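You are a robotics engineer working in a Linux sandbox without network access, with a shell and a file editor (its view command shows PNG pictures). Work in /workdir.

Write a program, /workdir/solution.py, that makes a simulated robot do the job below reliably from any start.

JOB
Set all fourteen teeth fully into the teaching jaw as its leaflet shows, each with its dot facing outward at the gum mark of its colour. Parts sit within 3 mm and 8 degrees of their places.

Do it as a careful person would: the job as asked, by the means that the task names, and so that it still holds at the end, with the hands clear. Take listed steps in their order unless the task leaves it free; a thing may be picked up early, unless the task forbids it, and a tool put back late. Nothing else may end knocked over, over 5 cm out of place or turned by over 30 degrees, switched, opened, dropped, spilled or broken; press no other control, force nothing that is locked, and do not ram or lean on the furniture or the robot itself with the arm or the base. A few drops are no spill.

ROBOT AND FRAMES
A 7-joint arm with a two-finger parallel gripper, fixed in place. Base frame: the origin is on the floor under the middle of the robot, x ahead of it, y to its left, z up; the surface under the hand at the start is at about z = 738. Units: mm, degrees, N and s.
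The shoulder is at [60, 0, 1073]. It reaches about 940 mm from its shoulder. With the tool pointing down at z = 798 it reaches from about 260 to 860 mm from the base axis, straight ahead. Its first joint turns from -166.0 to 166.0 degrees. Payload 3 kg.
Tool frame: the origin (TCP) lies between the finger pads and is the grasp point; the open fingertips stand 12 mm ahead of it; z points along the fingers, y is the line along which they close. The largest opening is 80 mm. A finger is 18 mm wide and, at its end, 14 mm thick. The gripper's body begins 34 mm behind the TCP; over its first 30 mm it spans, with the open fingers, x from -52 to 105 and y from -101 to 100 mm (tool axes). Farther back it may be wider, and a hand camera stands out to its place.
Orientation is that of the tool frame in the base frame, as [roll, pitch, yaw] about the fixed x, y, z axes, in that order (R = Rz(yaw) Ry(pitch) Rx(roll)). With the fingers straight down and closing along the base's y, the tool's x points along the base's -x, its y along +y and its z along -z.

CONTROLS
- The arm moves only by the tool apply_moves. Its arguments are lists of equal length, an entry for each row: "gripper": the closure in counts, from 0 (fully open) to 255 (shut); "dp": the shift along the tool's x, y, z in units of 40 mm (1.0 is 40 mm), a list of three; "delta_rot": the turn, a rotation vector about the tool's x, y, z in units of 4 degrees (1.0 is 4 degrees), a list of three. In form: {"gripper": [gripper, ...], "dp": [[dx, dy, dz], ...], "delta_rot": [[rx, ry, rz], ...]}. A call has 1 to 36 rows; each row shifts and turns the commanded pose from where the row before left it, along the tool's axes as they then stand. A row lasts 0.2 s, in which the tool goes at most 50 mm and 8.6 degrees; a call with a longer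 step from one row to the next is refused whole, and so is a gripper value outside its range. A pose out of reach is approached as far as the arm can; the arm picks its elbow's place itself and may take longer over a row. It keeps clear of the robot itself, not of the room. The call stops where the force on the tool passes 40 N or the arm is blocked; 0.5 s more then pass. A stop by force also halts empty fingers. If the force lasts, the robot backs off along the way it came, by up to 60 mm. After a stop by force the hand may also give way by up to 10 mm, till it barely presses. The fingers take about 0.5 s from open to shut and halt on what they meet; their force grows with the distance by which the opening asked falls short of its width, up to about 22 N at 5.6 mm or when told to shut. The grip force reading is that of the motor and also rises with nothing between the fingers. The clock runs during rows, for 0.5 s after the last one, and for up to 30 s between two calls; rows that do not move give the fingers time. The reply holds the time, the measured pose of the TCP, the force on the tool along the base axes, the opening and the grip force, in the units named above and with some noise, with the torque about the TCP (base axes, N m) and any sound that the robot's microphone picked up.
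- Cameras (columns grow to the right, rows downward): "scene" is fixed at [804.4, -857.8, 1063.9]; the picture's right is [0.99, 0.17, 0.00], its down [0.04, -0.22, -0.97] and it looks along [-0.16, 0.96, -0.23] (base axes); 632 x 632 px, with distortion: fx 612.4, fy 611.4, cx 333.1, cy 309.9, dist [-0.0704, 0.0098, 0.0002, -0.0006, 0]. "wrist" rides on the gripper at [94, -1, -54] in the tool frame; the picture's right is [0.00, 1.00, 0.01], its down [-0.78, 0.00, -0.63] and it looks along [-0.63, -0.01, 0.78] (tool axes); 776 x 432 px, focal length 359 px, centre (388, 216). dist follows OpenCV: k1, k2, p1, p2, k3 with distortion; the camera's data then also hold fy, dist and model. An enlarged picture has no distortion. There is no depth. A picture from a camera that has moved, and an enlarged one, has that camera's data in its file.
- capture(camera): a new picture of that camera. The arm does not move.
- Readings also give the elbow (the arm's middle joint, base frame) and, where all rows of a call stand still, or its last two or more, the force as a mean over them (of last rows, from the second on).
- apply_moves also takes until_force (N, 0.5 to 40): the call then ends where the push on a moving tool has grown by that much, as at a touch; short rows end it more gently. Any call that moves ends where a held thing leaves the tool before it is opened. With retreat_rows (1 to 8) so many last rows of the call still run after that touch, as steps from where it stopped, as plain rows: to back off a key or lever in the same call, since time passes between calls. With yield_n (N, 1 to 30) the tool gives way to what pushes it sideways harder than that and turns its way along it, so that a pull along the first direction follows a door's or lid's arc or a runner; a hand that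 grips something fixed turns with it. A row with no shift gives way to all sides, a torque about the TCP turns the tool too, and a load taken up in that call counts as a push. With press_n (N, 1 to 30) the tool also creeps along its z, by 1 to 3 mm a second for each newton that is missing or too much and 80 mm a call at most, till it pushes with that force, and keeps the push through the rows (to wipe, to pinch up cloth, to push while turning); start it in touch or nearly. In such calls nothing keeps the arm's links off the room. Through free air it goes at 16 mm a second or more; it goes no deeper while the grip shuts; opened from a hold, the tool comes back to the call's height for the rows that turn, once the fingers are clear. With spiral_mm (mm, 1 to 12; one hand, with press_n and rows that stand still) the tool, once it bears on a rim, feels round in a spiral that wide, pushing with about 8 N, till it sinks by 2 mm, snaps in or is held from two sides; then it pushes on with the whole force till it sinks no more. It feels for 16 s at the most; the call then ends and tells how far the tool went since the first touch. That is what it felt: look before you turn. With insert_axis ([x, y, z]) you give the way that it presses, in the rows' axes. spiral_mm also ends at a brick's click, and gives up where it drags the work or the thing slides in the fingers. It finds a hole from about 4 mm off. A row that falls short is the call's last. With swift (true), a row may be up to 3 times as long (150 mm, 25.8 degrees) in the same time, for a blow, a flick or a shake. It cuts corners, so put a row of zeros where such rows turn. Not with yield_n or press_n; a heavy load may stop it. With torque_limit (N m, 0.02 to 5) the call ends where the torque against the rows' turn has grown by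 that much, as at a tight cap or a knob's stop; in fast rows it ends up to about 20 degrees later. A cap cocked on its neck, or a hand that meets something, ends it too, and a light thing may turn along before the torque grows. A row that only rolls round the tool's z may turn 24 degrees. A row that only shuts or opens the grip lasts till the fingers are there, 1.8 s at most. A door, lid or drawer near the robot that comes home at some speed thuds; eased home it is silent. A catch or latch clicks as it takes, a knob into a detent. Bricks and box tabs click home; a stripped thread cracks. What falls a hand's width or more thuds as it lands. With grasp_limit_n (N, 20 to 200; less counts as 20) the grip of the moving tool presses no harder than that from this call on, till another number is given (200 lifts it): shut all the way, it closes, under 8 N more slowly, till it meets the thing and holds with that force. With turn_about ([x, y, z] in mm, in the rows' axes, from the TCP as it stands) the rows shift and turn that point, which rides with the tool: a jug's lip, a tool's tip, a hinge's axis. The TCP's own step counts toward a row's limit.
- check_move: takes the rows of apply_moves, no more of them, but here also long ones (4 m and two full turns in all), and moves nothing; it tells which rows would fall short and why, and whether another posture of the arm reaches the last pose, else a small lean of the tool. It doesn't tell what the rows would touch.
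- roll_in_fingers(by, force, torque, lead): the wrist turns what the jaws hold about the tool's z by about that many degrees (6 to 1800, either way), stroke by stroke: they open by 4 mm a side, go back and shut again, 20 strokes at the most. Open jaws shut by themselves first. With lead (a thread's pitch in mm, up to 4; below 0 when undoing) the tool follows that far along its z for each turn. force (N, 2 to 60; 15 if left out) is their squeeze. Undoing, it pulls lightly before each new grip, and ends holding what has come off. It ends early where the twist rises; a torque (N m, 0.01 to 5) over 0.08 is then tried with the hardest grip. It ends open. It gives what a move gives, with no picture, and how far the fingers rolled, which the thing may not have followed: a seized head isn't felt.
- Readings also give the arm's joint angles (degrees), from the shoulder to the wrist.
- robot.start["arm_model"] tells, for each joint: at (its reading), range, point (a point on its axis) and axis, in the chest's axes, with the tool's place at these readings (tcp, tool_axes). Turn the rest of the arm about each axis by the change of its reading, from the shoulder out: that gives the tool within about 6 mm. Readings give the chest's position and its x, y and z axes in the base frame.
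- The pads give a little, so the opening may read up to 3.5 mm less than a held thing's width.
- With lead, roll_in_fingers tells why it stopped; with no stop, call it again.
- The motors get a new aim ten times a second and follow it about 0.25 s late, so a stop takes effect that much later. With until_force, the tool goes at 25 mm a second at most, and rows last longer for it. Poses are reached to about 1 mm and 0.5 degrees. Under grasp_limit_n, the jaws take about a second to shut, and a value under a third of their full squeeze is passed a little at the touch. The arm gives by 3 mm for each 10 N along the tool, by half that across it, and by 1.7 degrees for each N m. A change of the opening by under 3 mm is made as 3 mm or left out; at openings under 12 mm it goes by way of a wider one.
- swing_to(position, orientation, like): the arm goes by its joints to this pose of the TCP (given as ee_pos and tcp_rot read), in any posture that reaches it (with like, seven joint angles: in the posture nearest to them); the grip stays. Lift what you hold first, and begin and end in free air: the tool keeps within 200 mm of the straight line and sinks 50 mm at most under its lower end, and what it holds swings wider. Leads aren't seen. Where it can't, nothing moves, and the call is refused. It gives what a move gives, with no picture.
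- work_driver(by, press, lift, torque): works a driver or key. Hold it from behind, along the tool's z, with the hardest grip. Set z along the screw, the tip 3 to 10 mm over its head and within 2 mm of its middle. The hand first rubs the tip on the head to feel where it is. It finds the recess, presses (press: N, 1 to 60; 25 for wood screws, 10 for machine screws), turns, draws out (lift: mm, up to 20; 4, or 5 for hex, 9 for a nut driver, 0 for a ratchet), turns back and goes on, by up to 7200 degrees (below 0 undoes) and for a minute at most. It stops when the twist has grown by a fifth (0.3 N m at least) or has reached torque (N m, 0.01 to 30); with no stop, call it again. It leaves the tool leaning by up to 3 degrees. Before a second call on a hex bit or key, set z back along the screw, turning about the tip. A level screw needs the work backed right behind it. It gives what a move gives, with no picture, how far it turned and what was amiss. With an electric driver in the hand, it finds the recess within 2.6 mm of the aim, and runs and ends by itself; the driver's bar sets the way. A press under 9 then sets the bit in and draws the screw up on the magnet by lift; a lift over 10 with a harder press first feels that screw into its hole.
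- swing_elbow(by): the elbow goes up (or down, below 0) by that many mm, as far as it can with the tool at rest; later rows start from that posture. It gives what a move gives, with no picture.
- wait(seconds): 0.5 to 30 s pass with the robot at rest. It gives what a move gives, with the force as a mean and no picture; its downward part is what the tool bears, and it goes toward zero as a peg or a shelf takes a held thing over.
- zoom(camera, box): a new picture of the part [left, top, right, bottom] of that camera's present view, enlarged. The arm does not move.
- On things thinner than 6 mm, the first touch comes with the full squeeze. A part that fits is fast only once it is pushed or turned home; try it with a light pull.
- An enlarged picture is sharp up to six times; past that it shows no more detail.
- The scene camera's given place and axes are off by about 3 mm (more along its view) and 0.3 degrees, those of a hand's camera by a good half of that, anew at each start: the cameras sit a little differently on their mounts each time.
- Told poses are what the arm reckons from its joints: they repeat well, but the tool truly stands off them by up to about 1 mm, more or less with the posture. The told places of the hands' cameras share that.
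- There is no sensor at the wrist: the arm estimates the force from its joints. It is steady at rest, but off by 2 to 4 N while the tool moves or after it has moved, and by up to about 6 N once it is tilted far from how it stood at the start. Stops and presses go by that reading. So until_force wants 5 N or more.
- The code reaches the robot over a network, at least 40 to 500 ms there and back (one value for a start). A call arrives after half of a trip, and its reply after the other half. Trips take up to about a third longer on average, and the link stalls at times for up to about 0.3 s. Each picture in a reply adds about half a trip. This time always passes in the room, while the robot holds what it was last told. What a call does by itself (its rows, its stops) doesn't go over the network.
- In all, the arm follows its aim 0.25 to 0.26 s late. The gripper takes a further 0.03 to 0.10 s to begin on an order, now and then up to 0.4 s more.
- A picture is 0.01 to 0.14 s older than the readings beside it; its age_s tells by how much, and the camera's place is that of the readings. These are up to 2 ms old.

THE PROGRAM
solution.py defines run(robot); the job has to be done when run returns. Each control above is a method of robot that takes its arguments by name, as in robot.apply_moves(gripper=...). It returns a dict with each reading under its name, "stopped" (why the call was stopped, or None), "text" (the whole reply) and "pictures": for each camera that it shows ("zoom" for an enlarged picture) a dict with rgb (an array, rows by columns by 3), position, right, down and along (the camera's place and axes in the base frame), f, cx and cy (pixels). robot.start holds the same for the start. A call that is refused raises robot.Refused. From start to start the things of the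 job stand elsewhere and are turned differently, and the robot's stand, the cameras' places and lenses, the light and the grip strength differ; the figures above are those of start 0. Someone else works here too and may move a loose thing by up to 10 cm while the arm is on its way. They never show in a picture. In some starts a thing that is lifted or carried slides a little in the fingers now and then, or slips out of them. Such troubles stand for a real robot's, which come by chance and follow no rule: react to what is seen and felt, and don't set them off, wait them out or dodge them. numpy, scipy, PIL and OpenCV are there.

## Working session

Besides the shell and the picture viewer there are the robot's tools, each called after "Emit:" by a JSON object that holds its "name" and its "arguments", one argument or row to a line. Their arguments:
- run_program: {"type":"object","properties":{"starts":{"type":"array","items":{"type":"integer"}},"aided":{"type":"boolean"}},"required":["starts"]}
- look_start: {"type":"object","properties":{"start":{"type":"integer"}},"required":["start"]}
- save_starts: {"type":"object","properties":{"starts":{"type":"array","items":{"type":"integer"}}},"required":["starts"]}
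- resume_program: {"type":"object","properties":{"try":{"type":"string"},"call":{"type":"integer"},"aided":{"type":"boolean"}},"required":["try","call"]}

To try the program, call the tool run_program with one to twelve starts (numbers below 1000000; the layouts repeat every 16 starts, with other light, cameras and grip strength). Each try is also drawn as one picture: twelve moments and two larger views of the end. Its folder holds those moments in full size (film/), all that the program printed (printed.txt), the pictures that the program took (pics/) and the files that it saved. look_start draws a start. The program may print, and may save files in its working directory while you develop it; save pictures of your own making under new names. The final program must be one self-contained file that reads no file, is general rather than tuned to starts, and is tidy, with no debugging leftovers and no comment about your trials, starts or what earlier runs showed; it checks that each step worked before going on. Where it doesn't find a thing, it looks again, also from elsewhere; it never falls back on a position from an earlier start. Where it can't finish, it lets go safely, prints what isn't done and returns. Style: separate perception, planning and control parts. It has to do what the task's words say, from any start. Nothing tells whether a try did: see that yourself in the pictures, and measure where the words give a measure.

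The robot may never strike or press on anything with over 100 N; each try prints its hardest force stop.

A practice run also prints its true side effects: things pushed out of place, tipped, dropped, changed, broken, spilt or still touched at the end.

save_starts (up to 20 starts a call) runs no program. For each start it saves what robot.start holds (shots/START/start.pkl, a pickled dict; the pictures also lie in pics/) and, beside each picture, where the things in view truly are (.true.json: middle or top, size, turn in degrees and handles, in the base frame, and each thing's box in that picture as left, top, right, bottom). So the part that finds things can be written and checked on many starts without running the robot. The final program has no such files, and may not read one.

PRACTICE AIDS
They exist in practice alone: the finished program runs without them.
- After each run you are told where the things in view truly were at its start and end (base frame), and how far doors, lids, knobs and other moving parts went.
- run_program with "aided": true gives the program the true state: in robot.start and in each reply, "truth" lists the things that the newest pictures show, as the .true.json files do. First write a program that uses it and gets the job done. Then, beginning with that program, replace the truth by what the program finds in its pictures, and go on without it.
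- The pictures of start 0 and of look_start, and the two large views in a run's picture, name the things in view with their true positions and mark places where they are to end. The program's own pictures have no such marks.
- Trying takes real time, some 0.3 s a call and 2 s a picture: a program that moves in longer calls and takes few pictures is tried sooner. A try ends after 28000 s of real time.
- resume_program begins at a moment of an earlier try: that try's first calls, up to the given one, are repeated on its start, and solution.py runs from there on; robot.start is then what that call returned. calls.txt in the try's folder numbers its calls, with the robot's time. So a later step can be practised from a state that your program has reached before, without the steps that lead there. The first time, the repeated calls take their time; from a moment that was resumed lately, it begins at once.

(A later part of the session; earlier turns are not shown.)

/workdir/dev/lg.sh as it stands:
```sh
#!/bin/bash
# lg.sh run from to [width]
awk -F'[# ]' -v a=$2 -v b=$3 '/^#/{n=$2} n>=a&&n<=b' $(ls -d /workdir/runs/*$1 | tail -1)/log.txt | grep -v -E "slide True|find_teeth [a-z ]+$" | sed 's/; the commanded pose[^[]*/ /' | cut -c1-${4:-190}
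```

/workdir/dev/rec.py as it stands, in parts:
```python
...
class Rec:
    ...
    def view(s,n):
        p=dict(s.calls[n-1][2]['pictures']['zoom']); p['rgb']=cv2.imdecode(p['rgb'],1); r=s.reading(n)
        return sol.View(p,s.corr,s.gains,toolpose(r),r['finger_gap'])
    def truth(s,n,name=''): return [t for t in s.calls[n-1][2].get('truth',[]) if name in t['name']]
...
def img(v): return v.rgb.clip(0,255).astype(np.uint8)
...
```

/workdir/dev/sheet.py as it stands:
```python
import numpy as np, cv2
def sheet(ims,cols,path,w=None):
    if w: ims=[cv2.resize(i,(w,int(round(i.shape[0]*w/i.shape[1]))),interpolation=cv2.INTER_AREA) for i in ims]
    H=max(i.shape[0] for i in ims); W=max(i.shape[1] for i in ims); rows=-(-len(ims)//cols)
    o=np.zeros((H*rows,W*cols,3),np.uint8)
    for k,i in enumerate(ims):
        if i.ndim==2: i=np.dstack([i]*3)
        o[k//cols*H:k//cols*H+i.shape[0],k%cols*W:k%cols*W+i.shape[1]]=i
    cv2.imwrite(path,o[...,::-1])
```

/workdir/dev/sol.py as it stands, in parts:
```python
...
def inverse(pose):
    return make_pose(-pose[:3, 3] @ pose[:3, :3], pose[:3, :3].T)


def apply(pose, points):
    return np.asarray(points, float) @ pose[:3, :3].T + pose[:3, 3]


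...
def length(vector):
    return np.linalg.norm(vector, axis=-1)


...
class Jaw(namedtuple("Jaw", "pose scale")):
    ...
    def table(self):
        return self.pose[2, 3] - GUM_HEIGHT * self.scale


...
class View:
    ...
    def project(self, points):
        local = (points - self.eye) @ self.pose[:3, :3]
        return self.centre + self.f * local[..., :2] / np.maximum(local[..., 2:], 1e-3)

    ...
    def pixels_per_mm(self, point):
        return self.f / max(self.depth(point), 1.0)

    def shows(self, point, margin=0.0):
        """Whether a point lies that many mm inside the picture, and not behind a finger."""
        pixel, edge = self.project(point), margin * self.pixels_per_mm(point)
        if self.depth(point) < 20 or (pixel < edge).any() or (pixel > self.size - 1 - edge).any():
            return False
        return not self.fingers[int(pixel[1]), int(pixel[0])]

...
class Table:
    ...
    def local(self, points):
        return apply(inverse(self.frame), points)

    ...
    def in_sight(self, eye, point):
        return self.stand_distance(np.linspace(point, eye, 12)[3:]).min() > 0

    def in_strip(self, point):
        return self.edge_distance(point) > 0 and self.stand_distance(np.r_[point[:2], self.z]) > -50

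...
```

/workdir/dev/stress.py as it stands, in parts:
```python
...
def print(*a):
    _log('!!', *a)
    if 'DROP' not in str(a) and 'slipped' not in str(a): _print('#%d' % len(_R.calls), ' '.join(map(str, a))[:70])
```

```bash
cd /workdir && cat dev/t_multi.py dev/t_over.py dev/rec.py; dev/lg.sh 017_start3008 425 720 170 | grep -v "find_teeth\|swing_to\|slide True\|jaw_in" | head -70
```

```text
"""t_multi.py RUN:n RUN:n .. -> pics/a.png (last picture at or before call n)"""
import sys; sys.path.insert(0,'/workdir/dev')
from rec import *
ims=[]; last=None
for a in sys.argv[1:]:
    name,n=a.split(':')
    if name!=last: r=Rec(name); last=name
    ims.append(img(r.view(max(p for p in r.pics if p<=int(n)))))
c=min(len(ims),2 if len(ims)<=4 else 3); sheet(ims,c,'/workdir/pics/a.png',min(776,1200//c))
"""t_over.py RUN:n .. overlay Room model and the fingers of call n"""
import sys; sys.path.insert(0,'/workdir/dev')
from rec import *
from sol import *
ims=[]; last=None
for a in sys.argv[1:]:
    name,n=a.split(':'); n=int(n)
    if name!=last: r=Rec(name); last=name; room=Room(r.table(),r.jaw,[])
    v=r.view(max(p for p in r.pics if p<=n)); im=img(v)
    P=room.points[v.depth(room.points)>20]
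    for p in v.project(P):
        if abs(p).max()<3000: cv2.circle(im,(int(p[0]),int(p[1])),2,(0,255,255),-1)
    c=r.reading(n); T=toolpose(c)
    for b in finger_boxes(c['finger_gap'])[:2]:
        q=v.project(apply(T,corners(*b))).astype(np.int32)
        cv2.polylines(im,[q[[1,3,7,5]]],True,(255,255,0),2); cv2.polylines(im,[q[[0,2,6,4]]],True,(255,128,0),1)
    ims.append(im)
c=min(len(ims),2 if len(ims)<=6 else 3); sheet(ims,c,'/workdir/pics/a.png',min(776,1200//c))
"""Rec('009_start4'): recorded run; .view(n) is the View of call number n (1-based)."""
import sys,pickle,re,glob; sys.path.insert(0,'/workdir/dev')
import numpy as np, cv2, sol
from sheet import sheet
np.set_printoptions(precision=1,suppress=True,linewidth=170)
def toolpose(r): return sol.make_pose(r['ee_pos'],sol.Rotation.from_euler('xyz',r['tcp_rot'],degrees=True).as_matrix())
def nums(t): return np.array(t.split(),float)
class Rec:
    def __init__(s,name):
        s.dir=sorted(glob.glob('/workdir/runs/*'+name))[-1]; s.start,s.calls=pickle.load(open(s.dir+'/calls.pkl','rb')); s.log=open(s.dir+'/log.txt').read()
        m=re.findall(r'calibrate n\d+ jaw \[(.*?)\] yaw (\S+) s(\S+) table \S+ corr \[(.*?)\] \[(.*?)\]',s.log)
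        s.corr=np.eye(4); s.gains=np.ones(3)
        if m: m=m[-1]; s.jaw=sol.Jaw(sol.make_pose(nums(m[0]),sol.turn(sol.UP*float(m[1]))),float(m[2])); s.corr=sol.make_pose(nums(m[3]),sol.turn(nums(m[4])))
        m=re.findall(r'white_gains \[(.*?)\]',s.log)
        if m: s.gains=nums(m[-1])
        s.pics=[i+1 for i,c in enumerate(s.calls) if c[0]=='zoom']
    def reading(s,n): return next(c[2] for c in s.calls[:n][::-1] if isinstance(c[2],dict) and 'ee_pos' in c[2])
    def view(s,n):
        p=dict(s.calls[n-1][2]['pictures']['zoom']); p['rgb']=cv2.imdecode(p['rgb'],1); r=s.reading(n)
        return sol.View(p,s.corr,s.gains,toolpose(r),r['finger_gap'])
    def truth(s,n,name=''): return [t for t in s.calls[n-1][2].get('truth',[]) if name in t['name']]
    def table(s): return sol.Table([s.view(n) for n in s.pics[:1]+s.pics[2:6]],s.jaw)
def img(v): return v.rgb.clip(0,255).astype(np.uint8)
def draw(im,v,shape,pose,col=(0,255,0)):
    l=sol.outline(shape,pose,v,0.5)
    for p in v.project(sol.apply(pose,l.points)): cv2.circle(im,(int(p[0]*8),int(p[1]*8)),6,col,-1,cv2.LINE_AA,3)
    return im
def mask(im,m,col=(255,0,255)):
    im[cv2.morphologyEx(m,cv2.MORPH_GRADIENT,np.ones((2,2)))>0]=col; return im
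if __name__=='__main__':
    r=Rec(sys.argv[1]); ns=[int(a) for a in sys.argv[2:]]; c=min(len(ns),2 if len(ns)<=4 else 3)
    sheet([img(r.view(min(p for p in r.pics if p>=n))) for n in ns],c,'/workdir/pics/a.png',min(776,1200//c))
#431 locate n2 s1.70 c0.90 p+0.53 lead 0.22 [544.9 164.0 758.5] t86 y-137 ERR[-0.1 0.0 -0.5] t86 y+3
#433 _plan large incisor h24 phi9 pitch+0 w45.9 open+8 -> [610 47] tilt85 toolpitch+0
#435 still_there True [0.4 1.0] s1.70 c0.94 p+0.59 [544.9 164.0 758.5] t86 y-137 ERR[-0.1 0.0 -0.5] t86 y+3
!! Setback: the fingers did not close on the large incisor.
#461 locate n2 s1.51 c0.86 p+0.45 lead 0.10 [540.3 167.8 759.3] t86 y153 ERR[-0.7 -0.2 0.3] t86 y+5
#461 _plan large incisor NONE
#467 apply_moves {'until_force': 6} stopped: stopped in row 7: the force on the tool changed by as much as was asked [520.8 166.6 777.5] F [0.0 -3.4 1.8] gap 0.0 {'stoppe
#467 slide False err [-0.0 0.5 6.4] F [0.0 -3.4 1.8]
#468 apply_moves {'press_n': 7} stopped: None [504.2 166.3 774.8] F [-1.3 -2.1 1.4] gap 0.0 {}
#470 _drag True [524.3 167.8 759.3] t86 y153 ERR[-16.7 -0.2 0.3] t86 y+5
#476 locate n2 s1.66 c0.85 p+0.46 lead 0.25 [542.5 168.2 759.0] t85 y-134 ERR[0.5 0.2 0.0] t86 y+1
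#476 _plan large incisor NONE
#483 apply_moves {'until_force': 6} stopped: stopped in row 6: the force on the tool changed by as much as was asked [543.2 157.1 780.4] F [-0.7 1.2 1.4] gap 0.0 {'stoppe
#483 slide False err [0.8 -0.5 7.4] F [-0.7 1.2 1.4]
#484 apply_moves {'press_n': 7} stopped: None [562.3 122.9 770.3] F [0.5 -0.9 1.0] gap 0.0 {}
#486 _drag True [562.5 133.6 759.0] t85 y-134 ERR[20.5 -34.4 0.0] t86 y+1
#492 locate nothing
!! Setback: a large incisor is not where it was.
#515 locate n2 s1.69 c0.84 p+0.50 lead 0.39 [547.1 159.8 760.0] t90 y-96 ERR[0.1 -0.2 1.0] t90 y-0
#515 _plan large incisor NONE
#521 apply_moves {'until_force': 6} stopped: stopped in row 8: the force on the tool changed by as much as was asked [532.5 161.2 778.5] F [-1.2 -1.8 2.4] gap 0.0 {'stopp
#521 slide False err [0.4 -0.4 4.1] F [-1.2 -1.8 2.4]
#522 apply_moves {'press_n': 7} stopped: None [542.2 123.2 772.3] F [-0.3 -1.9 1.3] gap 0.0 {}
#524 _drag True [557.4 121.2 760.0] t90 y-96 ERR[10.4 -38.8 1.0] t90 y-0
#530 locate n2 s0.63 c0.27 p-0.15 lead 0.13 [561.7 139.0 749.3] t85 y178 ERR[3.7 -9.0 -9.7] t86 y-108
!! Setback: a large incisor is not where it was.
#551 locate n2 s1.72 c0.87 p+0.52 lead 0.28 [558.6 147.9 759.1] t86 y-78 ERR[0.6 -0.1 0.1] t86 y-4
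#553 _plan large incisor h5 phi79 pitch+0 w15.5 open+9 -> [684 116] tilt85 toolpitch-0
#555 still_there True [-0.2 0.1] s1.54 c0.85 p+0.49 [558.6 147.9 759.1] t86 y-78 ERR[0.6 -0.1 0.1] t86 y-4
!! Setback: a large incisor DROP gum.
#587 locate n2 s1.88 c0.92 p+0.64 lead 0.29 [712.3 180.7 745.5] t86 y-125 ERR[0.3 -0.3 -0.5] t86 y+0
#587 _plan large incisor NONE
#593 apply_moves {'until_force': 6} stopped: stopped in row 7: the force on the tool changed by as much as was asked [718.1 178.7 768.5] F [1.8 -1.0 2.0] gap 0.0 {'stoppe
#593 slide False err [0.7 1.1 6.4] F [1.8 -1.0 2.0]
#594 apply_moves {'press_n': 7} stopped: None [697.5 158.1 764.3] F [2.0 -1.2 1.9] gap 0.0 {}
#596 _drag True [692.5 160.9 745.5] t86 y-125 ERR[-19.5 -20.1 -0.5] t86 y+0
#602 locate n2 s1.71 c0.86 p+0.65 lead 0.45 [700.2 172.6 747.5] t91 y35 ERR[0.2 -0.4 0.5] t92 y-0
#604 _plan large incisor h23 phi83 pitch-8 w45.9 open+14 -> [686 116] tilt85 toolpitch-8
#606 still_there True [0.2 -0.3] s1.69 c0.90 p+0.62 [700.2 172.6 747.5] t91 y35 ERR[0.2 -0.4 0.5] t92 y-0
!! Setback: a large incisor DROP gum.
#636 locate n2 s1.50 c0.71 p+0.55 lead 0.16 [662.6 141.6 746.2] t86 y-21 ERR[0.6 -0.4 0.2] t86 y-3
#638 _plan large incisor h31 phi83 pitch+8 w16.8 open+38 -> [575 22] tilt85 toolpitch+8
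#640 still_there True [-0.1 0.1] s1.65 c0.84 p+0.61 [662.6 141.6 746.2] t86 y-21 ERR[0.6 -0.4 0.2] t86 y-3
#643 apply_moves {} stopped: stopped in row 1: the force on the tool passed its limit at 40 N (the readings are from after the stop) [668.1 148.3 766.2] F [0.0 1.3 4.4] g
!! Setback: a large incisor has slipped out of the fingers.
#668 locate n2 s1.49 c0.68 p+0.51 lead 0.29 [665.0 141.5 746.1] t88 y-42 ERR[0.0 -0.5 0.1] t88 y-1
#670 _plan large incisor h36 phi68 pitch-10 w17.6 open+27 -> [574 30] tilt85 toolpitch-13
#672 still_there True [0.4 0.2] s1.62 c0.85 p+0.58 [665.0 141.5 746.1] t88 y-42 ERR[0.0 -0.5 0.1] t88 y-1
#677 apply_moves {} stopped: stopped in row 3: the held thing left the tool [672.2 143.6 808.4] F [-0.7 -0.2 -0.3] gap 0.0 {'stopped in row 3': 'the held thing left the t
!! Setback: a large incisor has slipped out of the fingers.
#700 locate n2 s1.83 c0.87 p+0.62 lead 0.37 [641.3 107.7 746.0] t88 y-8 ERR[0.3 -0.3 -0.0] t88 y-1
#702 _plan large incisor h5 phi66 pitch+10 w15.6 open+36 -> [685 116] tilt85 toolpitch+8
#704 still_there True [0.1 0.0] s1.97 c0.93 p+0.72 [641.3 107.7 746.0] t88 y-8 ERR[0.3 -0.3 -0.0] t88 y-1
#710 fit_held s1.57 c0.74 p+0.60 foot[-3.0 -0.5 0.4] mid[-3.1 -0.7 1.0] rot[-19.4 1.5 -3.2] gap 9.8 [681.8 92.1 763.7] t87 y-142 ERR[-0.2 1.1 0.7] t86 y-28
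```

```bash
cd /workdir && export OMP_NUM_THREADS=1 && cat > dev/t_where.py <<'EOF'
"""t_where.py RUN name n1 n2: distinct true places of a kind of tooth between two calls"""
import sys; sys.path.insert(0,'/workdir/dev')
from rec import *
from sol import *
r=Rec(sys.argv[1]); seen=[]
for n in r.pics:
    if int(sys.argv[3])<=n<=int(sys.argv[4]):
        for t in r.truth(n,sys.argv[2]):
            c=np.array(t['centre'])
            for s in seen:
                if length(s[0]-c)<2.5: s[2].append(n); break
            else: seen.append((c,t,[n]))
for c,t,ns in seen: print(c,'tilt',t['tilt'],'jaw',apply(inverse(r.jaw.pose),c)/r.jaw.scale,len(ns),ns[:14])
EOF
python dev/t_where.py 017_start3012 "small incisor" 452 1200; python dev/t_where.py 017_start3015 canine 700 3100;  python dev/t_where.py 017_start3020 "large incisor" 270 2100; python dev/t_where.py 017_start3020 "canine" 690 900; python dev/t_where.py 017_start3017 "large molar" 0 760;  python dev/t_where.py 017_start3016 "large incisor" 350 560
```

```text
[479. 261. 792.] tilt 0 jaw [ -9.6 -64.3   7.9] 37 [462, 465, 468, 471, 474, 477, 480, 483, 486, 491, 494, 497, 500, 503]
[436. 555. 755.] tilt 86 jaw [-182.7  138.9  -25.3] 176 [462, 465, 468, 471, 474, 477, 480, 483, 486, 491, 494, 497, 500, 503]
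[497. 252. 852.] tilt 1 jaw [  8.4 -62.6  61.8] 2 [590, 591]
[496. 251. 792.] tilt 0 jaw [  8.1 -63.8   7.9] 145 [597, 600, 605, 609, 615, 616, 622, 628, 631, 635, 649, 652, 655, 658]
[152. 522. 774.] tilt 86 jaw [-383.1  -21.8   -8.3] 4 [1156, 1187, 1190, 1194]
[152. 523. 755.] tilt 86 jaw [-383.5  -21.1  -25.3] 3 [1163, 1168, 1172]
[152. 522. 792.] tilt 1 jaw [-383.1  -21.8    7.9] 1 [1178]
[690.  50. 760.] tilt 85 jaw [ 209.5 -108.9   -5.3] 1 [701]
[575. 221. 777.] tilt 0 jaw [ 39.5 -43.1   9.7] 99 [701, 708, 713, 717, 723, 730, 733, 737, 749, 752, 755, 758, 761, 766]
[691.  50. 740.] tilt 85 jaw [ 210.3 -108.4  -23. ] 3 [708, 713, 717]
[799. -26. 777.] tilt 3 jaw [ 327.1 -108.9    9.7] 1 [723]
[800. -27. 758.] tilt 0 jaw [ 328.3 -109.1   -7.1] 3 [730, 733, 737]
[506. 321. 777.] tilt 0 jaw [-61.1  -5.4   9.7] 91 [749, 752, 755, 758, 761, 766, 769, 772, 775, 780, 783, 786, 789, 792]
[502. 315. 777.] tilt 0 jaw [-61.  -11.8   9.7] 496 [1057, 1060, 1064, 1074, 1077, 1080, 1083, 1086, 1089, 1092, 1096, 1102, 1109, 1112]
[551. 203. 777.] tilt 0 jaw [ 31.2 -68.3   9.7] 497 [1057, 1060, 1064, 1074, 1077, 1080, 1083, 1086, 1089, 1092, 1096, 1102, 1109, 1112]
[489. 267. 839.] tilt 0 jaw [-46.1 -53.2  64.6] 1 [3100]
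[601. 366. 740.] tilt 88 jaw [ 56.3 142.7 -23.3] 2 [272, 276]
[380. 278. 775.] tilt 0 jaw [-25.6 -57.1   8.4] 102 [272, 276, 287, 290, 293, 298, 301, 305, 308, 311, 314, 319, 322, 325]
[696. 334. 740.] tilt 86 jaw [137.1 184.6 -23.3] 304 [287, 290, 293, 298, 301, 305, 308, 311, 314, 319, 322, 325, 328, 333]
[378. 280. 775.] tilt 0 jaw [-28.1 -57.1   8.4] 327 [666, 675, 678, 683, 690, 700, 703, 707, 719, 724, 727, 730, 733, 740]
[690. 330. 739.] tilt 86 jaw [135.9 178.1 -24.2] 102 [1634, 1644, 1647, 1651, 1657, 1658, 1664, 1669, 1672, 1675, 1678, 1681, 1686, 1689]
[694. 326. 739.] tilt 86 jaw [141.1 178.2 -24.2] 10 [2012, 2015, 2020, 2023, 2026, 2029, 2032, 2035, 2038, 2042]
[743.  -7. 756.] tilt 86 jaw [389.4   0.2  -8.8] 4 [2048, 2075, 2078, 2082]
[742.  -7. 739.] tilt 86 jaw [388.7  -0.4 -24.2] 3 [2055, 2058, 2062]
[741.  -6. 773.] tilt 0 jaw [387.4  -0.4   6.6] 1 [2068]
[414. 239. 835.] tilt 0 jaw [ 21.3 -59.5  62.9] 2 [2088, 2089]
[416. 241. 775.] tilt 0 jaw [ 21.3 -56.9   8.4] 1 [2095]
[742.  -6. 776.] tilt 1 jaw [388.1   0.2   9.3] 1 [690]
[438. 240. 777.] tilt 0 jaw [ 35.8 -43.2  10.3] 50 [690, 700, 703, 707, 719, 724, 727, 730, 733, 740, 743, 746, 751, 754]
[742.  -6. 758.] tilt 0 jaw [388.1   0.2  -7. ] 3 [700, 703, 707]
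[876. 145. 740.] tilt 85 jaw [374.  182.9 -23.3] 38 [719, 724, 727, 730, 733, 740, 743, 746, 751, 754, 759, 762, 765, 768]
[482. 339. 754.] tilt 85 jaw [ -1.1  48.  -10.6] 8 [870, 873, 876, 879, 887, 890, 893, 897]
[298. 306. 761.] tilt 0 jaw [-195.1 -127.7  -12. ] 158 [2, 3, 7, 11, 15, 17, 20, 23, 28, 31, 34, 37, 40, 43]
[635. -35. 761.] tilt 0 jaw [ 227.9 -109.5  -12. ] 177 [2, 3, 7, 11, 15, 17, 20, 23, 28, 31, 34, 37, 40, 43]
[518. 305. 841.] tilt 0 jaw [-64.   15.7  58.6] 2 [694, 695]
[518. 305. 781.] tilt 0 jaw [-64.   15.7   5.7] 17 [701, 704, 707, 710, 713, 716, 719, 722, 725, 728, 733, 736, 739, 744]
[530. 246. 767.] tilt 88 jaw [ -6.5 -18.9 -10.5] 39 [350, 359, 362, 366, 373, 374, 381, 387, 390, 393, 396, 399, 402, 405]
[814. -79. 786.] tilt 1 jaw [ 396.8 -108.7    7.7] 1 [350]
[814. -79. 769.] tilt 0 jaw [ 396.8 -108.7   -8.6] 3 [359, 362, 366]
[533. 195. 843.] tilt 0 jaw [ 24.7 -56.6  62.2] 2 [373, 374]
[532. 195. 787.] tilt 0 jaw [ 23.9 -57.1   8.6] 45 [381, 387, 390, 393, 396, 399, 402, 405, 408, 411, 414, 419, 422, 425]
[530. 257. 768.] tilt 92 jaw [-12.8 -10.4  -9.6] 2 [502, 505]
[546. 269. 768.] tilt 92 jaw [-7.2  7.9 -9.6] 3 [517, 520, 524]
[308. 371. 787.] tilt 1 jaw [-248.6  -48.3    8.6] 1 [530]
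[309. 372. 769.] tilt 0 jaw [-248.4  -47.    -8.6] 3 [537, 540, 544]
[491. 226. 843.] tilt 0 jaw [-25.3 -56.5  62.2] 2 [551, 552]
[490. 226. 787.] tilt 0 jaw [-26.1 -57.    8.6] 1 [558]
```

```bash
cd /workdir && export OMP_NUM_THREADS=1 && cat > dev/t_crop.py <<'EOF'
"""t_crop.py RUN:x,y,z:n1:n2 ..: crops round a point in up to 6 pictures each"""
import sys; sys.path.insert(0,'/workdir/dev')
from rec import *
from sol import *
rows=[]
for a in sys.argv[1:]:
    name,p,n1,n2=a.split(':'); p=np.array(p.split(','),float); r=Rec(name); ims=[]; tb=r.table()
    vs=[(n,v) for n in r.pics if int(n1)<=n<=int(n2) for v in [r.view(n)] if v.shows(p,10)]
    vs.sort(key=lambda e:-e[1].pixels_per_mm(p))
    print(name,'in_strip',tb.in_strip(p),'local',tb.local(p),'foot',np.interp(tb.local(p)[0],tb.xs,tb.feet),[(n,tb.in_sight(v.eye,p)) for n,v in vs])
    for n,v in vs[:6]:
        c=v.project(p); k=200/(130*v.pixels_per_mm(p)); im=cv2.warpAffine(img(v),np.array([[k,0,100-k*c[0]],[0,k,100-k*c[1]]]),(200,200),flags=cv2.INTER_CUBIC)
        cv2.putText(im,str(n),(3,14),0,.5,(255,255,0),1); ims.append(im)
    rows.append(np.hstack(ims+[np.zeros((200,200,3),np.uint8)]*(6-len(ims))))
cv2.imwrite('/workdir/pics/a.png',np.vstack(rows)[...,::-1])
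EOF
python dev/t_crop.py 017_start3012:436,555,755:455:565 017_start3020:696,334,740:285:400 017_start3015:506,321,777:745:830 017_start3020:876,145,740:715:790; dev/lg.sh 017_start3012 455 575 200 | grep "small incisor"; dev/lg.sh 017_start3020 285 505 200 | grep "large incisor";  dev/lg.sh 017_start3015 745 1005 200 | grep "canine\|locate"; dev/lg.sh 017_start3017 0 760 200 | grep "large molar"
```

```text
017_start3012 in_strip True local [-230.9  109.3    6.3] foot 155.0 [(536, np.True_), (529, np.True_), (465, np.True_), (520, np.True_), (468, np.True_), (483, np.True_), (526, np.True_), (517, np.True_), (471, np.True_), (474, np.True_), (462, np.True_), (480, np.True_), (514, np.True_), (477, np.True_), (509, np.True_)]
017_start3020 in_strip True local [158.5 197.6   8.5] foot 225.0 [(290, np.True_), (319, np.True_), (293, np.True_), (339, np.True_), (372, np.True_), (314, np.True_), (298, np.True_), (301, np.True_), (389, np.True_), (384, np.True_), (287, np.True_), (364, np.True_), (381, np.True_)]
017_start3015 in_strip True local [-68.3 -12.5  46. ] foot 153.0 [(815, np.True_), (818, np.True_), (775, np.True_), (809, np.True_), (803, np.True_), (827, np.True_), (752, np.True_), (824, np.True_), (830, np.True_), (755, np.True_), (761, np.True_), (758, np.True_), (821, np.True_), (749, np.True_), (772, np.True_), (798, np.True_)]
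017_start3020 in_strip True local [419.2 186.1   8.5] foot 231.0 [(790, np.True_), (733, np.True_), (762, np.True_), (771, np.True_), (724, np.True_), (730, np.True_), (768, np.True_), (759, np.True_), (727, np.True_), (765, np.True_), (719, np.True_), (754, np.True_)]
!! No small incisor is in sight.
#520 find_teeth small incisor [414 533 770] t54 s0.82 c0.69 p-0.11
!! No small incisor is in sight.
#571 find_teeth small incisor [437 555 755] t86 s1.36 c0.59 p+0.35 | [735 360 791] t22 s0.56 c0.34 p-0.12 | [489 257 802] t32 s0.62 c0.21 p-0.10 | [438 554 755] t86 s1.30 c0.57 p+0.30 | [736 361 790] 
#301 find_teeth large incisor [684 334 752] t46 s0.91 c0.76 p-0.08
!! No large incisor is in sight.
!! No large incisor is in sight.
!! No large incisor is in sight.
#452 find_teeth large incisor [681 334 751] t56 s0.84 c0.67 p-0.08
!! No large incisor is in sight.
!! No large incisor is in sight.
!! No canine is in sight.
#812 find_teeth canine [508 321 781] t26 s0.76 c0.33 p-0.07
#818 locate n2 s0.43 c0.23 p-0.18 lead 0.03 [502.8 322.0 781.4] t26 y-0 ERR[-3.2 1.0 4.4] t0 y+104
!! Setback: a canine is not where it was.
!! No canine is in sight.
#877 find_teeth canine [505 321 777] t0 s0.82 c0.29 p+0.02 | [142 419 756] t101 s0.76 c0.43 p-0.15
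#883 locate n2 s0.58 c0.34 p-0.12 lead 0.02 [509.5 320.1 780.4] t30 y158 ERR[3.5 -0.9 3.4] t0 y-98
#886 locate n3 s0.59 c0.24 p-0.16 lead 0.24 [509.6 320.4 778.6] t21 y-99 ERR[3.6 -0.6 1.6] t0 y+5
!! Setback: a canine is not where it was.
!! No canine is in sight.
#939 find_teeth canine [506 324 779] t14 s0.68 c0.26 p-0.10
!! No canine is in sight.
#983 find_teeth canine [504 324 778] t12 s0.75 c0.25 p-0.02
#990 locate n2 s0.55 c0.33 p-0.13 lead 0.00 [508.1 321.2 782.1] t29 y-174 ERR[2.1 0.2 5.1] t0 y-70
!! Setback: a canine is not where it was.
!! No canine is in sight.
#82 find_teeth large molar [634 -34 761] t0 s1.56 c0.81 p+0.40 | [297 306 761] t0 s1.67 c0.84 p+0.54 | [634 -34 761] t0 s1.57 c0.81 p+0.40 | [297 306 761] t0 s1.64 c0.85 p+0.50
#121 find_teeth large molar [297 306 761] t0 s1.58 c0.87 p+0.52
#364 find_teeth large molar [634 -34 761] t0 s1.59 c0.81 p+0.42 | [634 -34 761] t0 s1.59 c0.81 p+0.42
#434 find_teeth large molar [297 306 761] t0 s1.47 c0.85 p+0.43 | [297 306 761] t0 s1.47 c0.85 p+0.43
#470 find_teeth large molar [297 306 762] t0 s1.53 c0.83 p+0.49 | [297 306 761] t0 s1.53 c0.83 p+0.49
#686 _plan large molar h28 phi90 pitch+6 w33.5 open+14 -> -1 tilt0 toolpitch+6
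!! No large molar is in sight.
#749 find_teeth large molar [634 -34 761] t0 s1.40 c0.78 p+0.40 | [634 -34 761] t0 s1.40 c0.79 p+0.40
#759 _plan large molar h28 phi90 pitch+6 w33.5 open+14 -> 1 tilt0 toolpitch+6
```

View /workdir/pics/a.png

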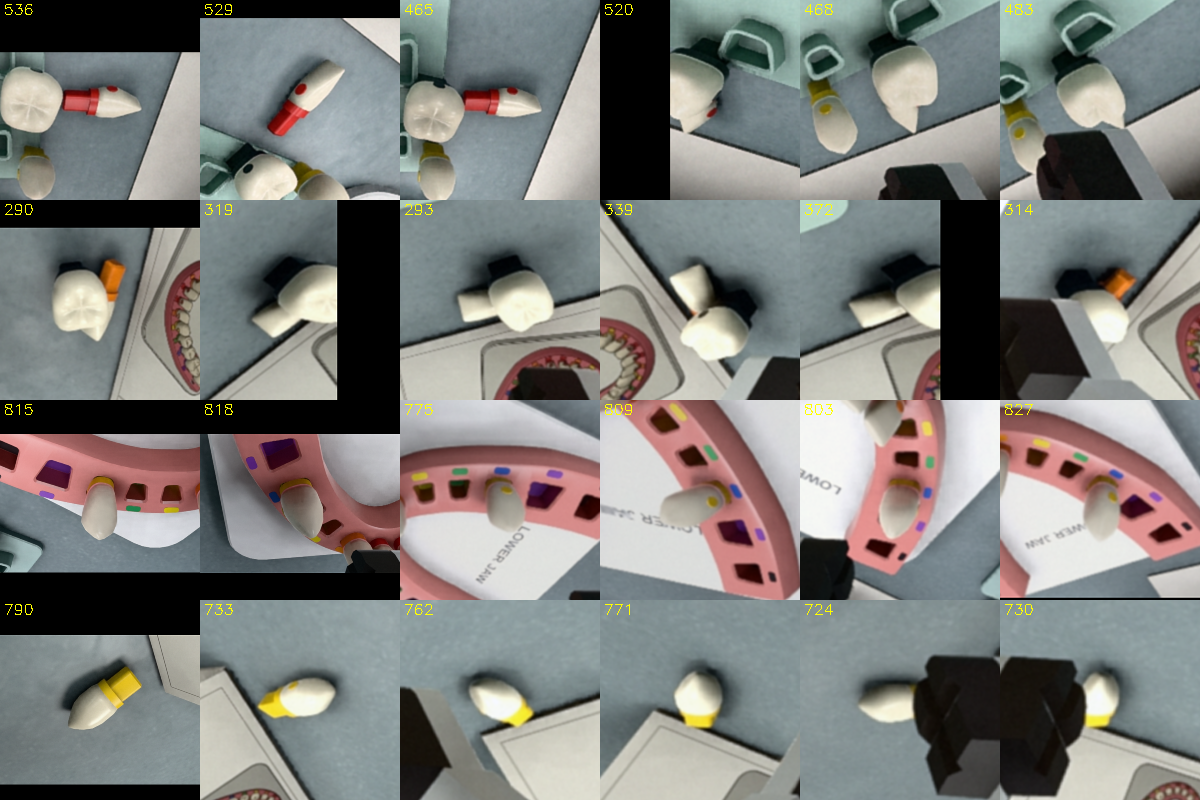

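```bash
cd /workdir && cat src/p4* src/p2*
```

```text
# =============================================================================================
# Perception: the pose of one tooth
# =============================================================================================

Outline = namedtuple("Outline", "points normals inner outer")
Fit = namedtuple("Fit", "pose score cover edge")

# How far a pose may be expected to differ from its guess: three shifts, three turns.
FREE = (15, 15, 15, 40, 40, 40)
STANDING = (15, 15, 8, 0.01, 0.01, 40)
NUDGED = (10, 10, 0.01, 0.01, 0.01, 0.01)
GRIPPED = (0.4, 0.4, 0.4, 1.5, 0.6, 0.6)
SLID = (2, 0.5, 2, 1.5, 4, 1)
TWISTED = (0.3, 0.3, 0.3, 0.5, 0.5, 6)
SWUNG = (6, 1, 6, 15, 20, 10)
SOCKETED = (0.15, 0.15, 8, 1, 1, 2)


def depth_inside(polygon, normals, pixels):
    """How far pixels lie inside a convex polygon (below 0 outside)."""
    return ((polygon * normals).sum(1) - pixels @ normals.T).min(1)


def outline(shape, pose, view, spacing):
    """Points (tooth frame) on the edges that the tooth shows, with the labels on both sides."""
    hulls = []
    for part in shape.back_to_front(apply(inverse(pose), view.eye)):
        pixels = view.project(apply(pose, part.points))
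        order = cv2.convexHull(pixels.astype(np.float32), returnPoints=False)[:, 0]
        sides = pixels[np.roll(order, -1)] - pixels[order]
        hulls.append((part, order, pixels[order], unit(sides[:, ::-1] * [1, -1]), length(sides)))
    step = spacing * view.pixels_per_mm(pose[:3, 3])
    found = []
    for rank, (part, order, _, normals, lengths) in enumerate(hulls):
        ends = np.cumsum(lengths)
        along = np.arange(step / 2, ends[-1], step)
        side = np.searchsorted(ends, along)
        rest = ((ends[side] - along) / lengths[side])[:, None]
        points = part.points[order[side]] * rest + part.points[np.roll(order, -1)[side]] * (1 - rest)
        beyond = view.project(apply(pose, points)) + normals[side] * 0.25 * step / spacing
        outer, seen = np.zeros(len(points), int), np.ones(len(points), bool)
        for other_rank, (other, _, polygon, other_normals, _) in enumerate(hulls):
            if other_rank != rank:
                depth = depth_inside(polygon, other_normals, beyond)
                if other_rank < rank:
                    outer[depth > 0] = other.label
                else:
                    seen &= depth < -0.6 * step / spacing
        seen &= outer != part.label
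        found.append((points[seen], normals[side][seen], np.full(seen.sum(), part.label), outer[seen]))
    return Outline(*map(np.concatenate, zip(*found)))


def find_edges(view, kind, line, pixels, reach, hidden):
    """For each outline point, the offset (pixels) to the likeliest edge within reach, and its weight."""
    step = max(0.7, reach / 10)
    count = int(np.ceil(reach / step))
    offsets = np.arange(-count - 4, count + 5) * step
    probes = pixels[:, None] + offsets[:, None] * line.normals[:, None]
    colour = np.log(sample(view.rgb, probes) + 20)
    paint, ivory = sample(view.paint(kind), probes), sample(view.ivory, probes)
    own = np.where((line.inner == PAINT)[:, None], paint, np.where((line.outer == PAINT)[:, None], 1 - paint, ivory))

    def window(values, shift):
        return values[:, 4 + shift:values.shape[1] - 4 + shift]

    before, slope, after = (length(window(colour, k + 1) - window(colour, k - 1)) for k in (-1, 0, 1))
    drop = sum(window(own, -k) - window(own, k) for k in (2, 3, 4)) / 3
    merit = (slope >= before) * (slope >= after) * slope ** 2 / (slope ** 2 + 0.12 ** 2) * np.maximum(0.25 + drop, 0)
    best = (merit * np.exp(-0.7 * (offsets[4:-4] / reach) ** 2)).argmax(1)
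    before, slope, after, merit = (a[np.arange(len(best)), best] for a in (before, slope, after, merit))
    peak = np.clip(0.5 * (after - before) / np.maximum(2 * slope - before - after, 1e-6), -0.5, 0.5)
    offset = offsets[4 + best] + peak * step
    ends = np.stack([pixels, pixels + offset[:, None] * line.normals], 1)
    visible = sample(hidden, ends, 1).max(1) == 0
    return offset, np.minimum(merit, 1.0) * visible, visible


def refine(shape, pose, views, hidden, reaches, spread=FREE, axes=np.eye(3), spacing=1.5, up_to=np.inf):
    """Moves a guess till its outlines, up to a height, lie on edges of the pictures; spread is along the given axes."""
    guess = pose
    stiffness = np.kron(np.eye(2), axes.T) / np.array(spread, float)[:, None]
    for reach in reaches:
        pivot = apply(pose, shape.middle)
        rows, gaps, weights, widths = [], [], [], []
        for view, mask in zip(views, hidden):
            line = outline(shape, pose, view, spacing)
            if not len(line.points):
                continue
            points, zoom = apply(pose, line.points), view.pixels_per_mm(pivot)
            pixels = view.project(points)
            span = max(reach, 2.0 / zoom)
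            offset, weight, _ = find_edges(view, shape.kind, line, pixels, span * zoom, mask)
            pull = np.c_[line.normals, -((pixels - view.centre) * line.normals).sum(1) / view.f] @ view.pose[:3, :3].T
            rows.append(np.c_[pull, np.radians(np.cross(points - pivot, pull))])
            gaps.append(offset * view.depth(points) / view.f)
            widths.append(np.full(len(points), 0.3 * span))
            weights.append(weight * (line.points[:, 2] < up_to))
        if not rows:
            break
        rows, gaps, weights, widths = map(np.concatenate, (rows, gaps, weights, widths))
        strayed = np.r_[pivot - apply(guess, shape.middle), turn_vector(pose[:3, :3] @ guess[:3, :3].T)]
        prior, move = stiffness.T @ stiffness, np.zeros(6)
        for slack in (3.0, 1.5, 1.0):
            trust = weights / (1 + ((gaps - rows @ move) / (slack * widths)) ** 2) ** 2 / (4 * widths ** 2 + 0.1)
            move = np.linalg.solve((rows.T * trust) @ rows + prior, rows.T @ (trust * gaps) - prior @ strayed)
        pose = shifted(turned(pose, turn(move[3:]), pivot), move[:3])
    return pose


class Patch:
    """A square of a picture around a point, with what each cell gains as paint or as ivory."""

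    def __init__(self, view, kind, centre, half, cell, hidden):
        self.view, self.cell = view, cell
        self.size = 2 * int(half / cell) + 1
        self.step = cell * view.pixels_per_mm(centre)
        self.origin = view.project(centre) - self.size // 2 * self.step
        pixels = self.origin + self.step * np.dstack(np.meshgrid(*[np.arange(self.size)] * 2))
        paint, ivory = sample(view.paint(kind), pixels), sample(view.ivory, pixels)
        self.seen = np.float32(sample(hidden, pixels, 1) == 0)
        self.gains = {PAINT: 2.5 * (paint - 0.4) * self.seen, IVORY: (ivory - 0.4 - paint) * self.seen}

    def cells(self, points):
        return (self.view.project(points) - self.origin) / self.step

    def labels(self, shape, pose):
        labels = np.zeros((self.size, self.size), np.uint8)
        for part in shape.back_to_front(apply(inverse(pose), self.view.eye)):
            fill_hull(labels, self.cells(apply(pose, part.points)), part.label)
        return labels

    def cover(self, shape, pose):
        """What the tooth gains in this pose, and the most that it could (mm^2)."""
        labels = self.labels(shape, pose)
        gained = sum(gain[labels == label].sum() for label, gain in self.gains.items())
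        most = 1.5 * self.seen[labels == PAINT].sum() + 0.6 * self.seen[labels == IVORY].sum()
        return np.array([gained, most]) * self.cell ** 2

    def sweep(self, shape, pose, shifts):
        """What the tooth gains for each shift of this pose (mm^2)."""
        labels, middle = self.labels(shape, pose), apply(pose, shape.middle)
        gained = sum(cv2.filter2D(gain, -1, np.float32(labels == label), borderType=cv2.BORDER_CONSTANT)
                     for label, gain in self.gains.items())
        return sample(gained, self.cells(middle + shifts) - self.cells(middle) + self.size // 2) * self.cell ** 2


AXIS_GUESSES = [turn(UP * heading) @ turn((0, tilt, 0)) for tilt, count in ((0, 1), (25, 8), (55, 14), (85, 16), (180, 1))
                for heading in np.arange(count) * 360 / count]


def rough_poses(shape, near, reach, views, hidden, floor):
    """The likeliest places and axes of a tooth whose middle is within reach of a point, best first."""
    patches = [Patch(view, shape.kind, near, 0.6 * shape.height + reach, 1.0, mask) for view, mask in zip(views, hidden)]
    steps, lifts = np.arange(-reach, reach + 0.1, 1.5), np.arange(-1.5, 42, 2.0)
    shifts = plane_grid(np.eye(4), steps, steps).reshape(1, -1, 3) + lifts[:, None, None] * UP
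    found = []
    for axes in AXIS_GUESSES:
        pose = make_pose(near - axes @ shape.middle, axes)
        pose = shifted(pose, UP * (floor - apply(pose, shape.points)[:, 2].min()))
        gained = np.mean([np.maximum(patch.sweep(shape, pose, shifts), 0) for patch in patches], 0)
        gained = gained * (1 - 0.003 * np.abs(shifts[..., 2]))
        found.append((gained.max(), shifted(pose, shifts.reshape(-1, 3)[gained.argmax()])))
    found.sort(key=lambda entry: -entry[0])
    return [pose for gained, pose in found[:3] if gained > max(0.9 * found[0][0], 40)]


def dot_evidence(shape, pose, view, hidden):
    """Up to 1 where the picture shows the dot as the pose has it, down to -1 where it should and doesn't."""
    middle = shape.dot.points[:16].mean(0)
    rim = shape.dot.points[:16] - middle
    facing = -unit(apply(inverse(pose), view.eye) - middle)[1]
    pixels = view.project(apply(pose, np.array([middle + 0.5 * rim, middle + 1.6 * rim + (0, 0.6, 0)])))
    if facing < 0.2 or sample(hidden, pixels, 1)[0].any():
        return 0.0
    inside, around = sample(view.rgb, pixels).min(2)
    return ramp(facing, 0.2, 0.45) * (2 * ramp(np.percentile(inside, 70) / (np.median(around) + 1), 0.85, 0.6) - 1)


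def edge_matches(shape, pose, view, hidden, spacing=1.0, up_to=np.inf):
    """For each point that shows of a tooth's outline, how well it lies on an edge of the picture (0 to 1)."""
    line = outline(shape, pose, view, spacing)
    if not len(line.points):
        return []
    width = 0.3 * view.pixels_per_mm(apply(pose, shape.middle)) + 0.5
    offset, weight, visible = find_edges(view, shape.kind, line, view.project(apply(pose, line.points)), 3 * width, hidden)
    return list((weight * np.exp(-0.5 * (offset / width) ** 2))[visible & (line.points[:, 2] < up_to)])


def judge(shape, pose, views, hidden):
    """How well a pose explains the pictures: by its areas, its edges and its dot."""
    middle = apply(pose, shape.middle)
    areas, edges, dots = np.array([0.0, 20.0]), [0.0], []
    for view, mask in zip(views, hidden):
        cell = max(0.3, 0.5 / view.pixels_per_mm(middle))
        areas += Patch(view, shape.kind, middle, 0.65 * shape.height, cell, mask).cover(shape, pose)
        dots.append(dot_evidence(shape, pose, view, mask))
        edges += edge_matches(shape, pose, view, mask)
    cover, dot = areas[0] / areas[1], max(dots) if max(dots) > 0.3 else min(dots)
    return Fit(pose, cover + np.mean(edges) + 0.15 * dot, cover, np.mean(edges))


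def presence(fit):
    """Above 0 for a real tooth. Card and shadow may have a tooth's colours, but not its edges."""
    return fit.edge + 0.3 * fit.cover - 0.45


def settle(shape, pose, views, hidden, reaches):
    """Refines a pose; a tooth that is nearly upright stands on its foot."""
    pose = refine(shape, pose, views, hidden, reaches[:-1], STANDING if tilt_of(pose) < 0.5 else FREE)
    if tilt_of(pose) > 7:
        return refine(shape, pose, views, hidden, reaches[-1:])
    pose = turned(pose, least_turn(pose[:3, 2], UP), apply(pose, shape.middle))
    return refine(shape, pose, views, hidden, reaches[-2:], STANDING)


def rolled(pose, angle):
    return pose @ make_pose(axes=turn(UP * angle))


def locate(shape, near, reach, views, hidden, floor, rolls=12):
    """Fits of a tooth near a point, one for each way round that it might be turned, best first."""
    def fitted(pose):
        return judge(shape, settle(shape, pose, views, hidden, (3, 2, 1.2, 0.7)), views, hidden)

    guesses = [fitted(rolled(pose, angle)) for pose in rough_poses(shape, near, reach, views, hidden, floor)
               for angle in (0, 90)]
    if not guesses:
        return []
    best = max(guesses, key=lambda fit: fit.score)
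    if best.cover < 0.15:
        return []
    fits = [best] + [fitted(rolled(best.pose, angle)) for angle in np.arange(1, rolls) * 360 / rolls]
    return sorted(fits, key=lambda fit: -fit.score)


def lead_of(fits):
    """By how much the best fit beats those that are turned another way."""
    rivals = [fit.score for fit in fits if angle_between(fit.pose[:3, 1], fits[0].pose[:3, 1]) > 25]
    return fits[0].score - max(rivals, default=0.0)


def paint_spots(view, shape, hidden, level):
    """Where the paint of a tooth's kind shows next to ivory: places on the given level, and areas."""
    spots = []
    for pixel, area in blobs((view.paint(shape.kind) > 0.5) & (hidden == 0), 8):
        point = view.on_level(pixel, level)
        zoom = view.pixels_per_mm(point) * shape.scale
        low, high = (np.maximum(pixel + way * 20 * zoom, 0).astype(int) for way in (-1, 1))
        ivory = view.ivory[low[1]:high[1], low[0]:high[0]].sum()
        if 25 < area / zoom ** 2 < 1500 and ivory / zoom ** 2 > 50:
            spots.append((point, area / zoom ** 2))
    return spots


# =============================================================================================
# Perception: pictures and colours
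# =============================================================================================


def camera_pose(picture):
    axes = np.stack([picture["right"], picture["down"], picture["along"]], 1)
    return make_pose(picture["position"], Rotation.from_matrix(axes).as_matrix())


def sample(image, pixels, outside=0.0):
    """Bilinear samples of an image at a two-dimensional array of pixel places."""
    pixels = np.clip(pixels, -1e4, 1e4).astype(np.float32)
    return cv2.remap(image, pixels[..., 0], pixels[..., 1], cv2.INTER_LINEAR,
                     borderMode=cv2.BORDER_CONSTANT, borderValue=(outside,) * 4)


def fill_hull(image, pixels, value):
    hull = cv2.convexHull(np.round(np.clip(pixels, -2e4, 2e4) * 8).astype(np.int32))
    cv2.fillConvexPoly(image, hull, value, shift=3)


def blobs(mask, least_area):
    """The middles and areas of a mask's connected pieces."""
    _, _, stats, middles = cv2.connectedComponentsWithStats(mask.astype(np.uint8))
    return [(middle, area) for middle, area in zip(middles[1:], stats[1:, 4]) if area >= least_area]


class View:
    """One picture with its camera, and maps of how much each pixel looks like each material."""

    def __init__(self, picture, correction=np.eye(4), gains=np.ones(3), tool=None, gap=80.0):
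        self.picture, self.gains, self.tool, self.gap = picture, gains, tool, gap
        self.pose = camera_pose(picture) @ correction
        self.eye = self.pose[:3, 3]
        self.f = picture["f"]
        self.centre = np.array([picture["cx"], picture["cy"]]) - 0.5
        self.size = np.array(picture["rgb"].shape[1::-1])
        self._paints = {}

    def depth(self, points):
        return (points - self.eye) @ self.pose[:3, 2]

    def project(self, points):
        local = (points - self.eye) @ self.pose[:3, :3]
        return self.centre + self.f * local[..., :2] / np.maximum(local[..., 2:], 1e-3)

    def ray(self, pixels):
        local = (np.asarray(pixels, float) - self.centre) / self.f
        return unit(local @ self.pose[:3, :2].T + self.pose[:3, 2])

    def on_level(self, pixels, z):
        ray = self.ray(pixels)
        return self.eye + ray * (z - self.eye[2]) / np.minimum(ray[..., 2:], -1e-3)

    def pixels_per_mm(self, point):
        return self.f / max(self.depth(point), 1.0)

    def shows(self, point, margin=0.0):
        """Whether a point lies that many mm inside the picture, and not behind a finger."""
        pixel, edge = self.project(point), margin * self.pixels_per_mm(point)
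        if self.depth(point) < 20 or (pixel < edge).any() or (pixel > self.size - 1 - edge).any():
            return False
        return not self.fingers[int(pixel[1]), int(pixel[0])]

    @cached_property
    def fingers(self):
        return self.fingers_at(self.gap)

    def fingers_at(self, gap):
        mask = np.zeros(self.size[::-1], np.uint8)
        if self.tool is not None:
            for low, high in finger_boxes(gap):
                box = corners(np.subtract(low, (1.5, 0.6, 1.5)), np.add(high, (1.5, 0.6, 1.5)))
                fill_hull(mask, self.project(apply(self.tool, box)), 1)
        return mask

    @cached_property
    def rgb(self):
        return cv2.GaussianBlur((self.picture["rgb"] * self.gains).astype(np.float32), (0, 0), 0.7)

    @cached_property
    def hsv(self):
        hue, saturation, value = cv2.split(cv2.cvtColor(self.rgb, cv2.COLOR_RGB2HSV))
        return hue, saturation * value / (value + 8), value

    @cached_property
    def exposure(self):
        return np.clip(np.median(self.hsv[2][::8, ::8]) / 120, 0.9, 1.4)

    @cached_property
    def ivory(self):
        red, green, blue = cv2.split(self.rgb)
        _, saturation, value = self.hsv
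        return (ramp((red - blue) / (red + green + blue + 1), 0.0, 0.02) * ramp(saturation, 0.45, 0.33)
                * ramp((red - green) / (red + 1), 0.2, 0.12) * ramp(value, 35, 55))

    @cached_property
    def pink(self):
        hue, saturation, value = self.hsv
        return (ramp(np.abs(wrap(hue + 5)), 32, 24) * ramp(saturation, 0.14, 0.3)
                * ramp(saturation, 0.68, 0.58) * ramp(value, 70, 100))

    @cached_property
    def black(self):
        """Black paint; where it mirrors the light it is a cool grey, which counts for less."""
        red, green, blue = cv2.split(self.rgb)
        saturation, value = self.hsv[1], self.hsv[2] / self.exposure
        dark = ramp(value, 42, 24) * ramp(saturation * value, 24, 16)
        tint = np.maximum(np.abs(green - red), np.abs(blue - green - 4)) - green / 60
        sheen = 0.45 * ramp(value, 130, 100) * ramp(tint, 6, 3) * ramp(blue - red, -1, 2)
        return np.maximum(dark, sheen) * ramp(np.minimum(red, blue) - green, 5, 2)

    def paint(self, kind):
        if kind.hues is None:
            return self.black
        if kind.name not in self._paints:
            hue, saturation, value = self.hsv
            astray = np.abs(wrap(hue - sum(kind.hues) / 2)) - (kind.hues[1] - kind.hues[0]) / 2
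            self._paints[kind.name] = ramp(astray, 5, 0) * ramp(saturation, 0.42, 0.6) * ramp(value / self.exposure, 16, 30)
        return self._paints[kind.name]
```

```bash
cd /workdir && export OMP_NUM_THREADS=1
dev/lg.sh 017_start3020 1600 1790 210 | grep "small molar\|locate\|fit_seated" | head -24; python dev/t_over.py 017_start3012:202 017_start3020:2007 017_start3020:1672 017_start3016:390 017_start3021:281 017_start3008:643
```

```text
#1611 fit_seated s1.10 c0.65 p+0.19 foot[0.0 -0.1 0.9] mid[0.0 0.1 0.9] rot[-0.4 -0.0 0.4] [408.4 375.9 772.5] t0 y-123 ERR[0.4 -0.1 0.5] t0 y+0
#1624 locate n2 s1.31 c0.88 p+0.25 lead 0.12 [676.0 326.7 752.0] t0 y60 ERR[1.0 -0.3 0.0] t0 y-0
#1626 _plan small molar h35 phi75 pitch-20 w31.9 open+14 -> [751 -15] tilt0 toolpitch-20
#1647 locate n2 s1.68 c0.89 p+0.46 lead 0.32 [751.5 -15.5 752.4] t0 y41 ERR[0.5 -1.5 0.4] t0 y+1
#1649 _plan small molar h28 phi90 pitch+0 w30.6 open+14 -> 1 tilt0 toolpitch-0
#1664 fit_seated s1.32 c0.83 p+0.29 foot[0.0 -0.0 -0.3] mid[-0.0 0.0 -0.3] rot[-0.2 -0.1 -0.2] [542.7 285.1 770.5] t0 y37 ERR[0.7 0.1 -0.5] t0 y-0
#1672 locate nothing
!! Setback: a small molar is not where it was.
#1697 locate n2 s1.10 c0.95 p-0.01 lead 0.02 [747.7 335.4 763.5] t62 y-62 ERR[205.7 50.4 -7.5] t0 y-99
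#1701 locate n3 s0.60 c0.47 p-0.18 lead 0.05 [747.6 336.9 756.7] t35 y161 ERR[205.6 51.9 -14.3] t0 y+124
!! Setback: a small molar is not where it was.
#1718 find_teeth small molar [872 216 767] t50 s0.77 c0.60 p-0.10
#1724 locate n2 s1.21 c0.90 p+0.13 lead 0.01 [874.3 204.7 751.9] t29 y-170 ERR[332.3 -80.3 -19.1] t0 y+153
#1727 locate n3 s1.10 c0.85 p+0.05 lead 0.00 [876.8 212.4 743.1] t37 y-153 ERR[334.8 -72.6 -27.9] t0 y+170
#1730 locate n4 s0.99 c0.79 p-0.01 lead 0.02 [874.6 206.8 750.2] t28 y-173 ERR[332.6 -78.2 -20.8] t0 y+150
#1733 locate n5 s0.97 c0.82 p-0.05 lead 0.08 [884.2 216.3 748.6] t32 y-161 ERR[342.2 -68.7 -22.4] t0 y+162
!! Setback: a small molar is not where it was.
#1748 find_teeth small molar [865 207 754] t35 s0.79 c0.57 p-0.11 | [744 318 754] t34 s1.08 c0.82 p-0.00 | [885 221 747] t46 s0.87 c0.77 p-0.12
#1756 locate n2 s1.08 c0.90 p+0.01 lead 0.04 [755.3 328.7 752.5] t52 y-125 ERR[213.3 43.7 -18.5] t0 y-162
#1761 locate n3 s0.62 c0.55 p-0.22 lead 0.14 [769.2 314.5 753.7] t21 y132 ERR[227.2 29.5 -17.3] t0 y+95
!! Setback: a small molar is not where it was.
#1776 find_teeth small molar [884 209 760] t55 s0.86 c0.71 p-0.09
#1782 locate n2 s1.08 c0.89 p+0.00 lead 0.05 [791.4 290.1 794.0] t82 y24 ERR[249.4 5.1 23.0] t0 y-13
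#1787 locate n3 s0.82 c0.73 p-0.14 lead 0.02 [806.2 283.3 752.0] t14 y-168 ERR[264.2 -1.7 -19.0] t0 y+155
```

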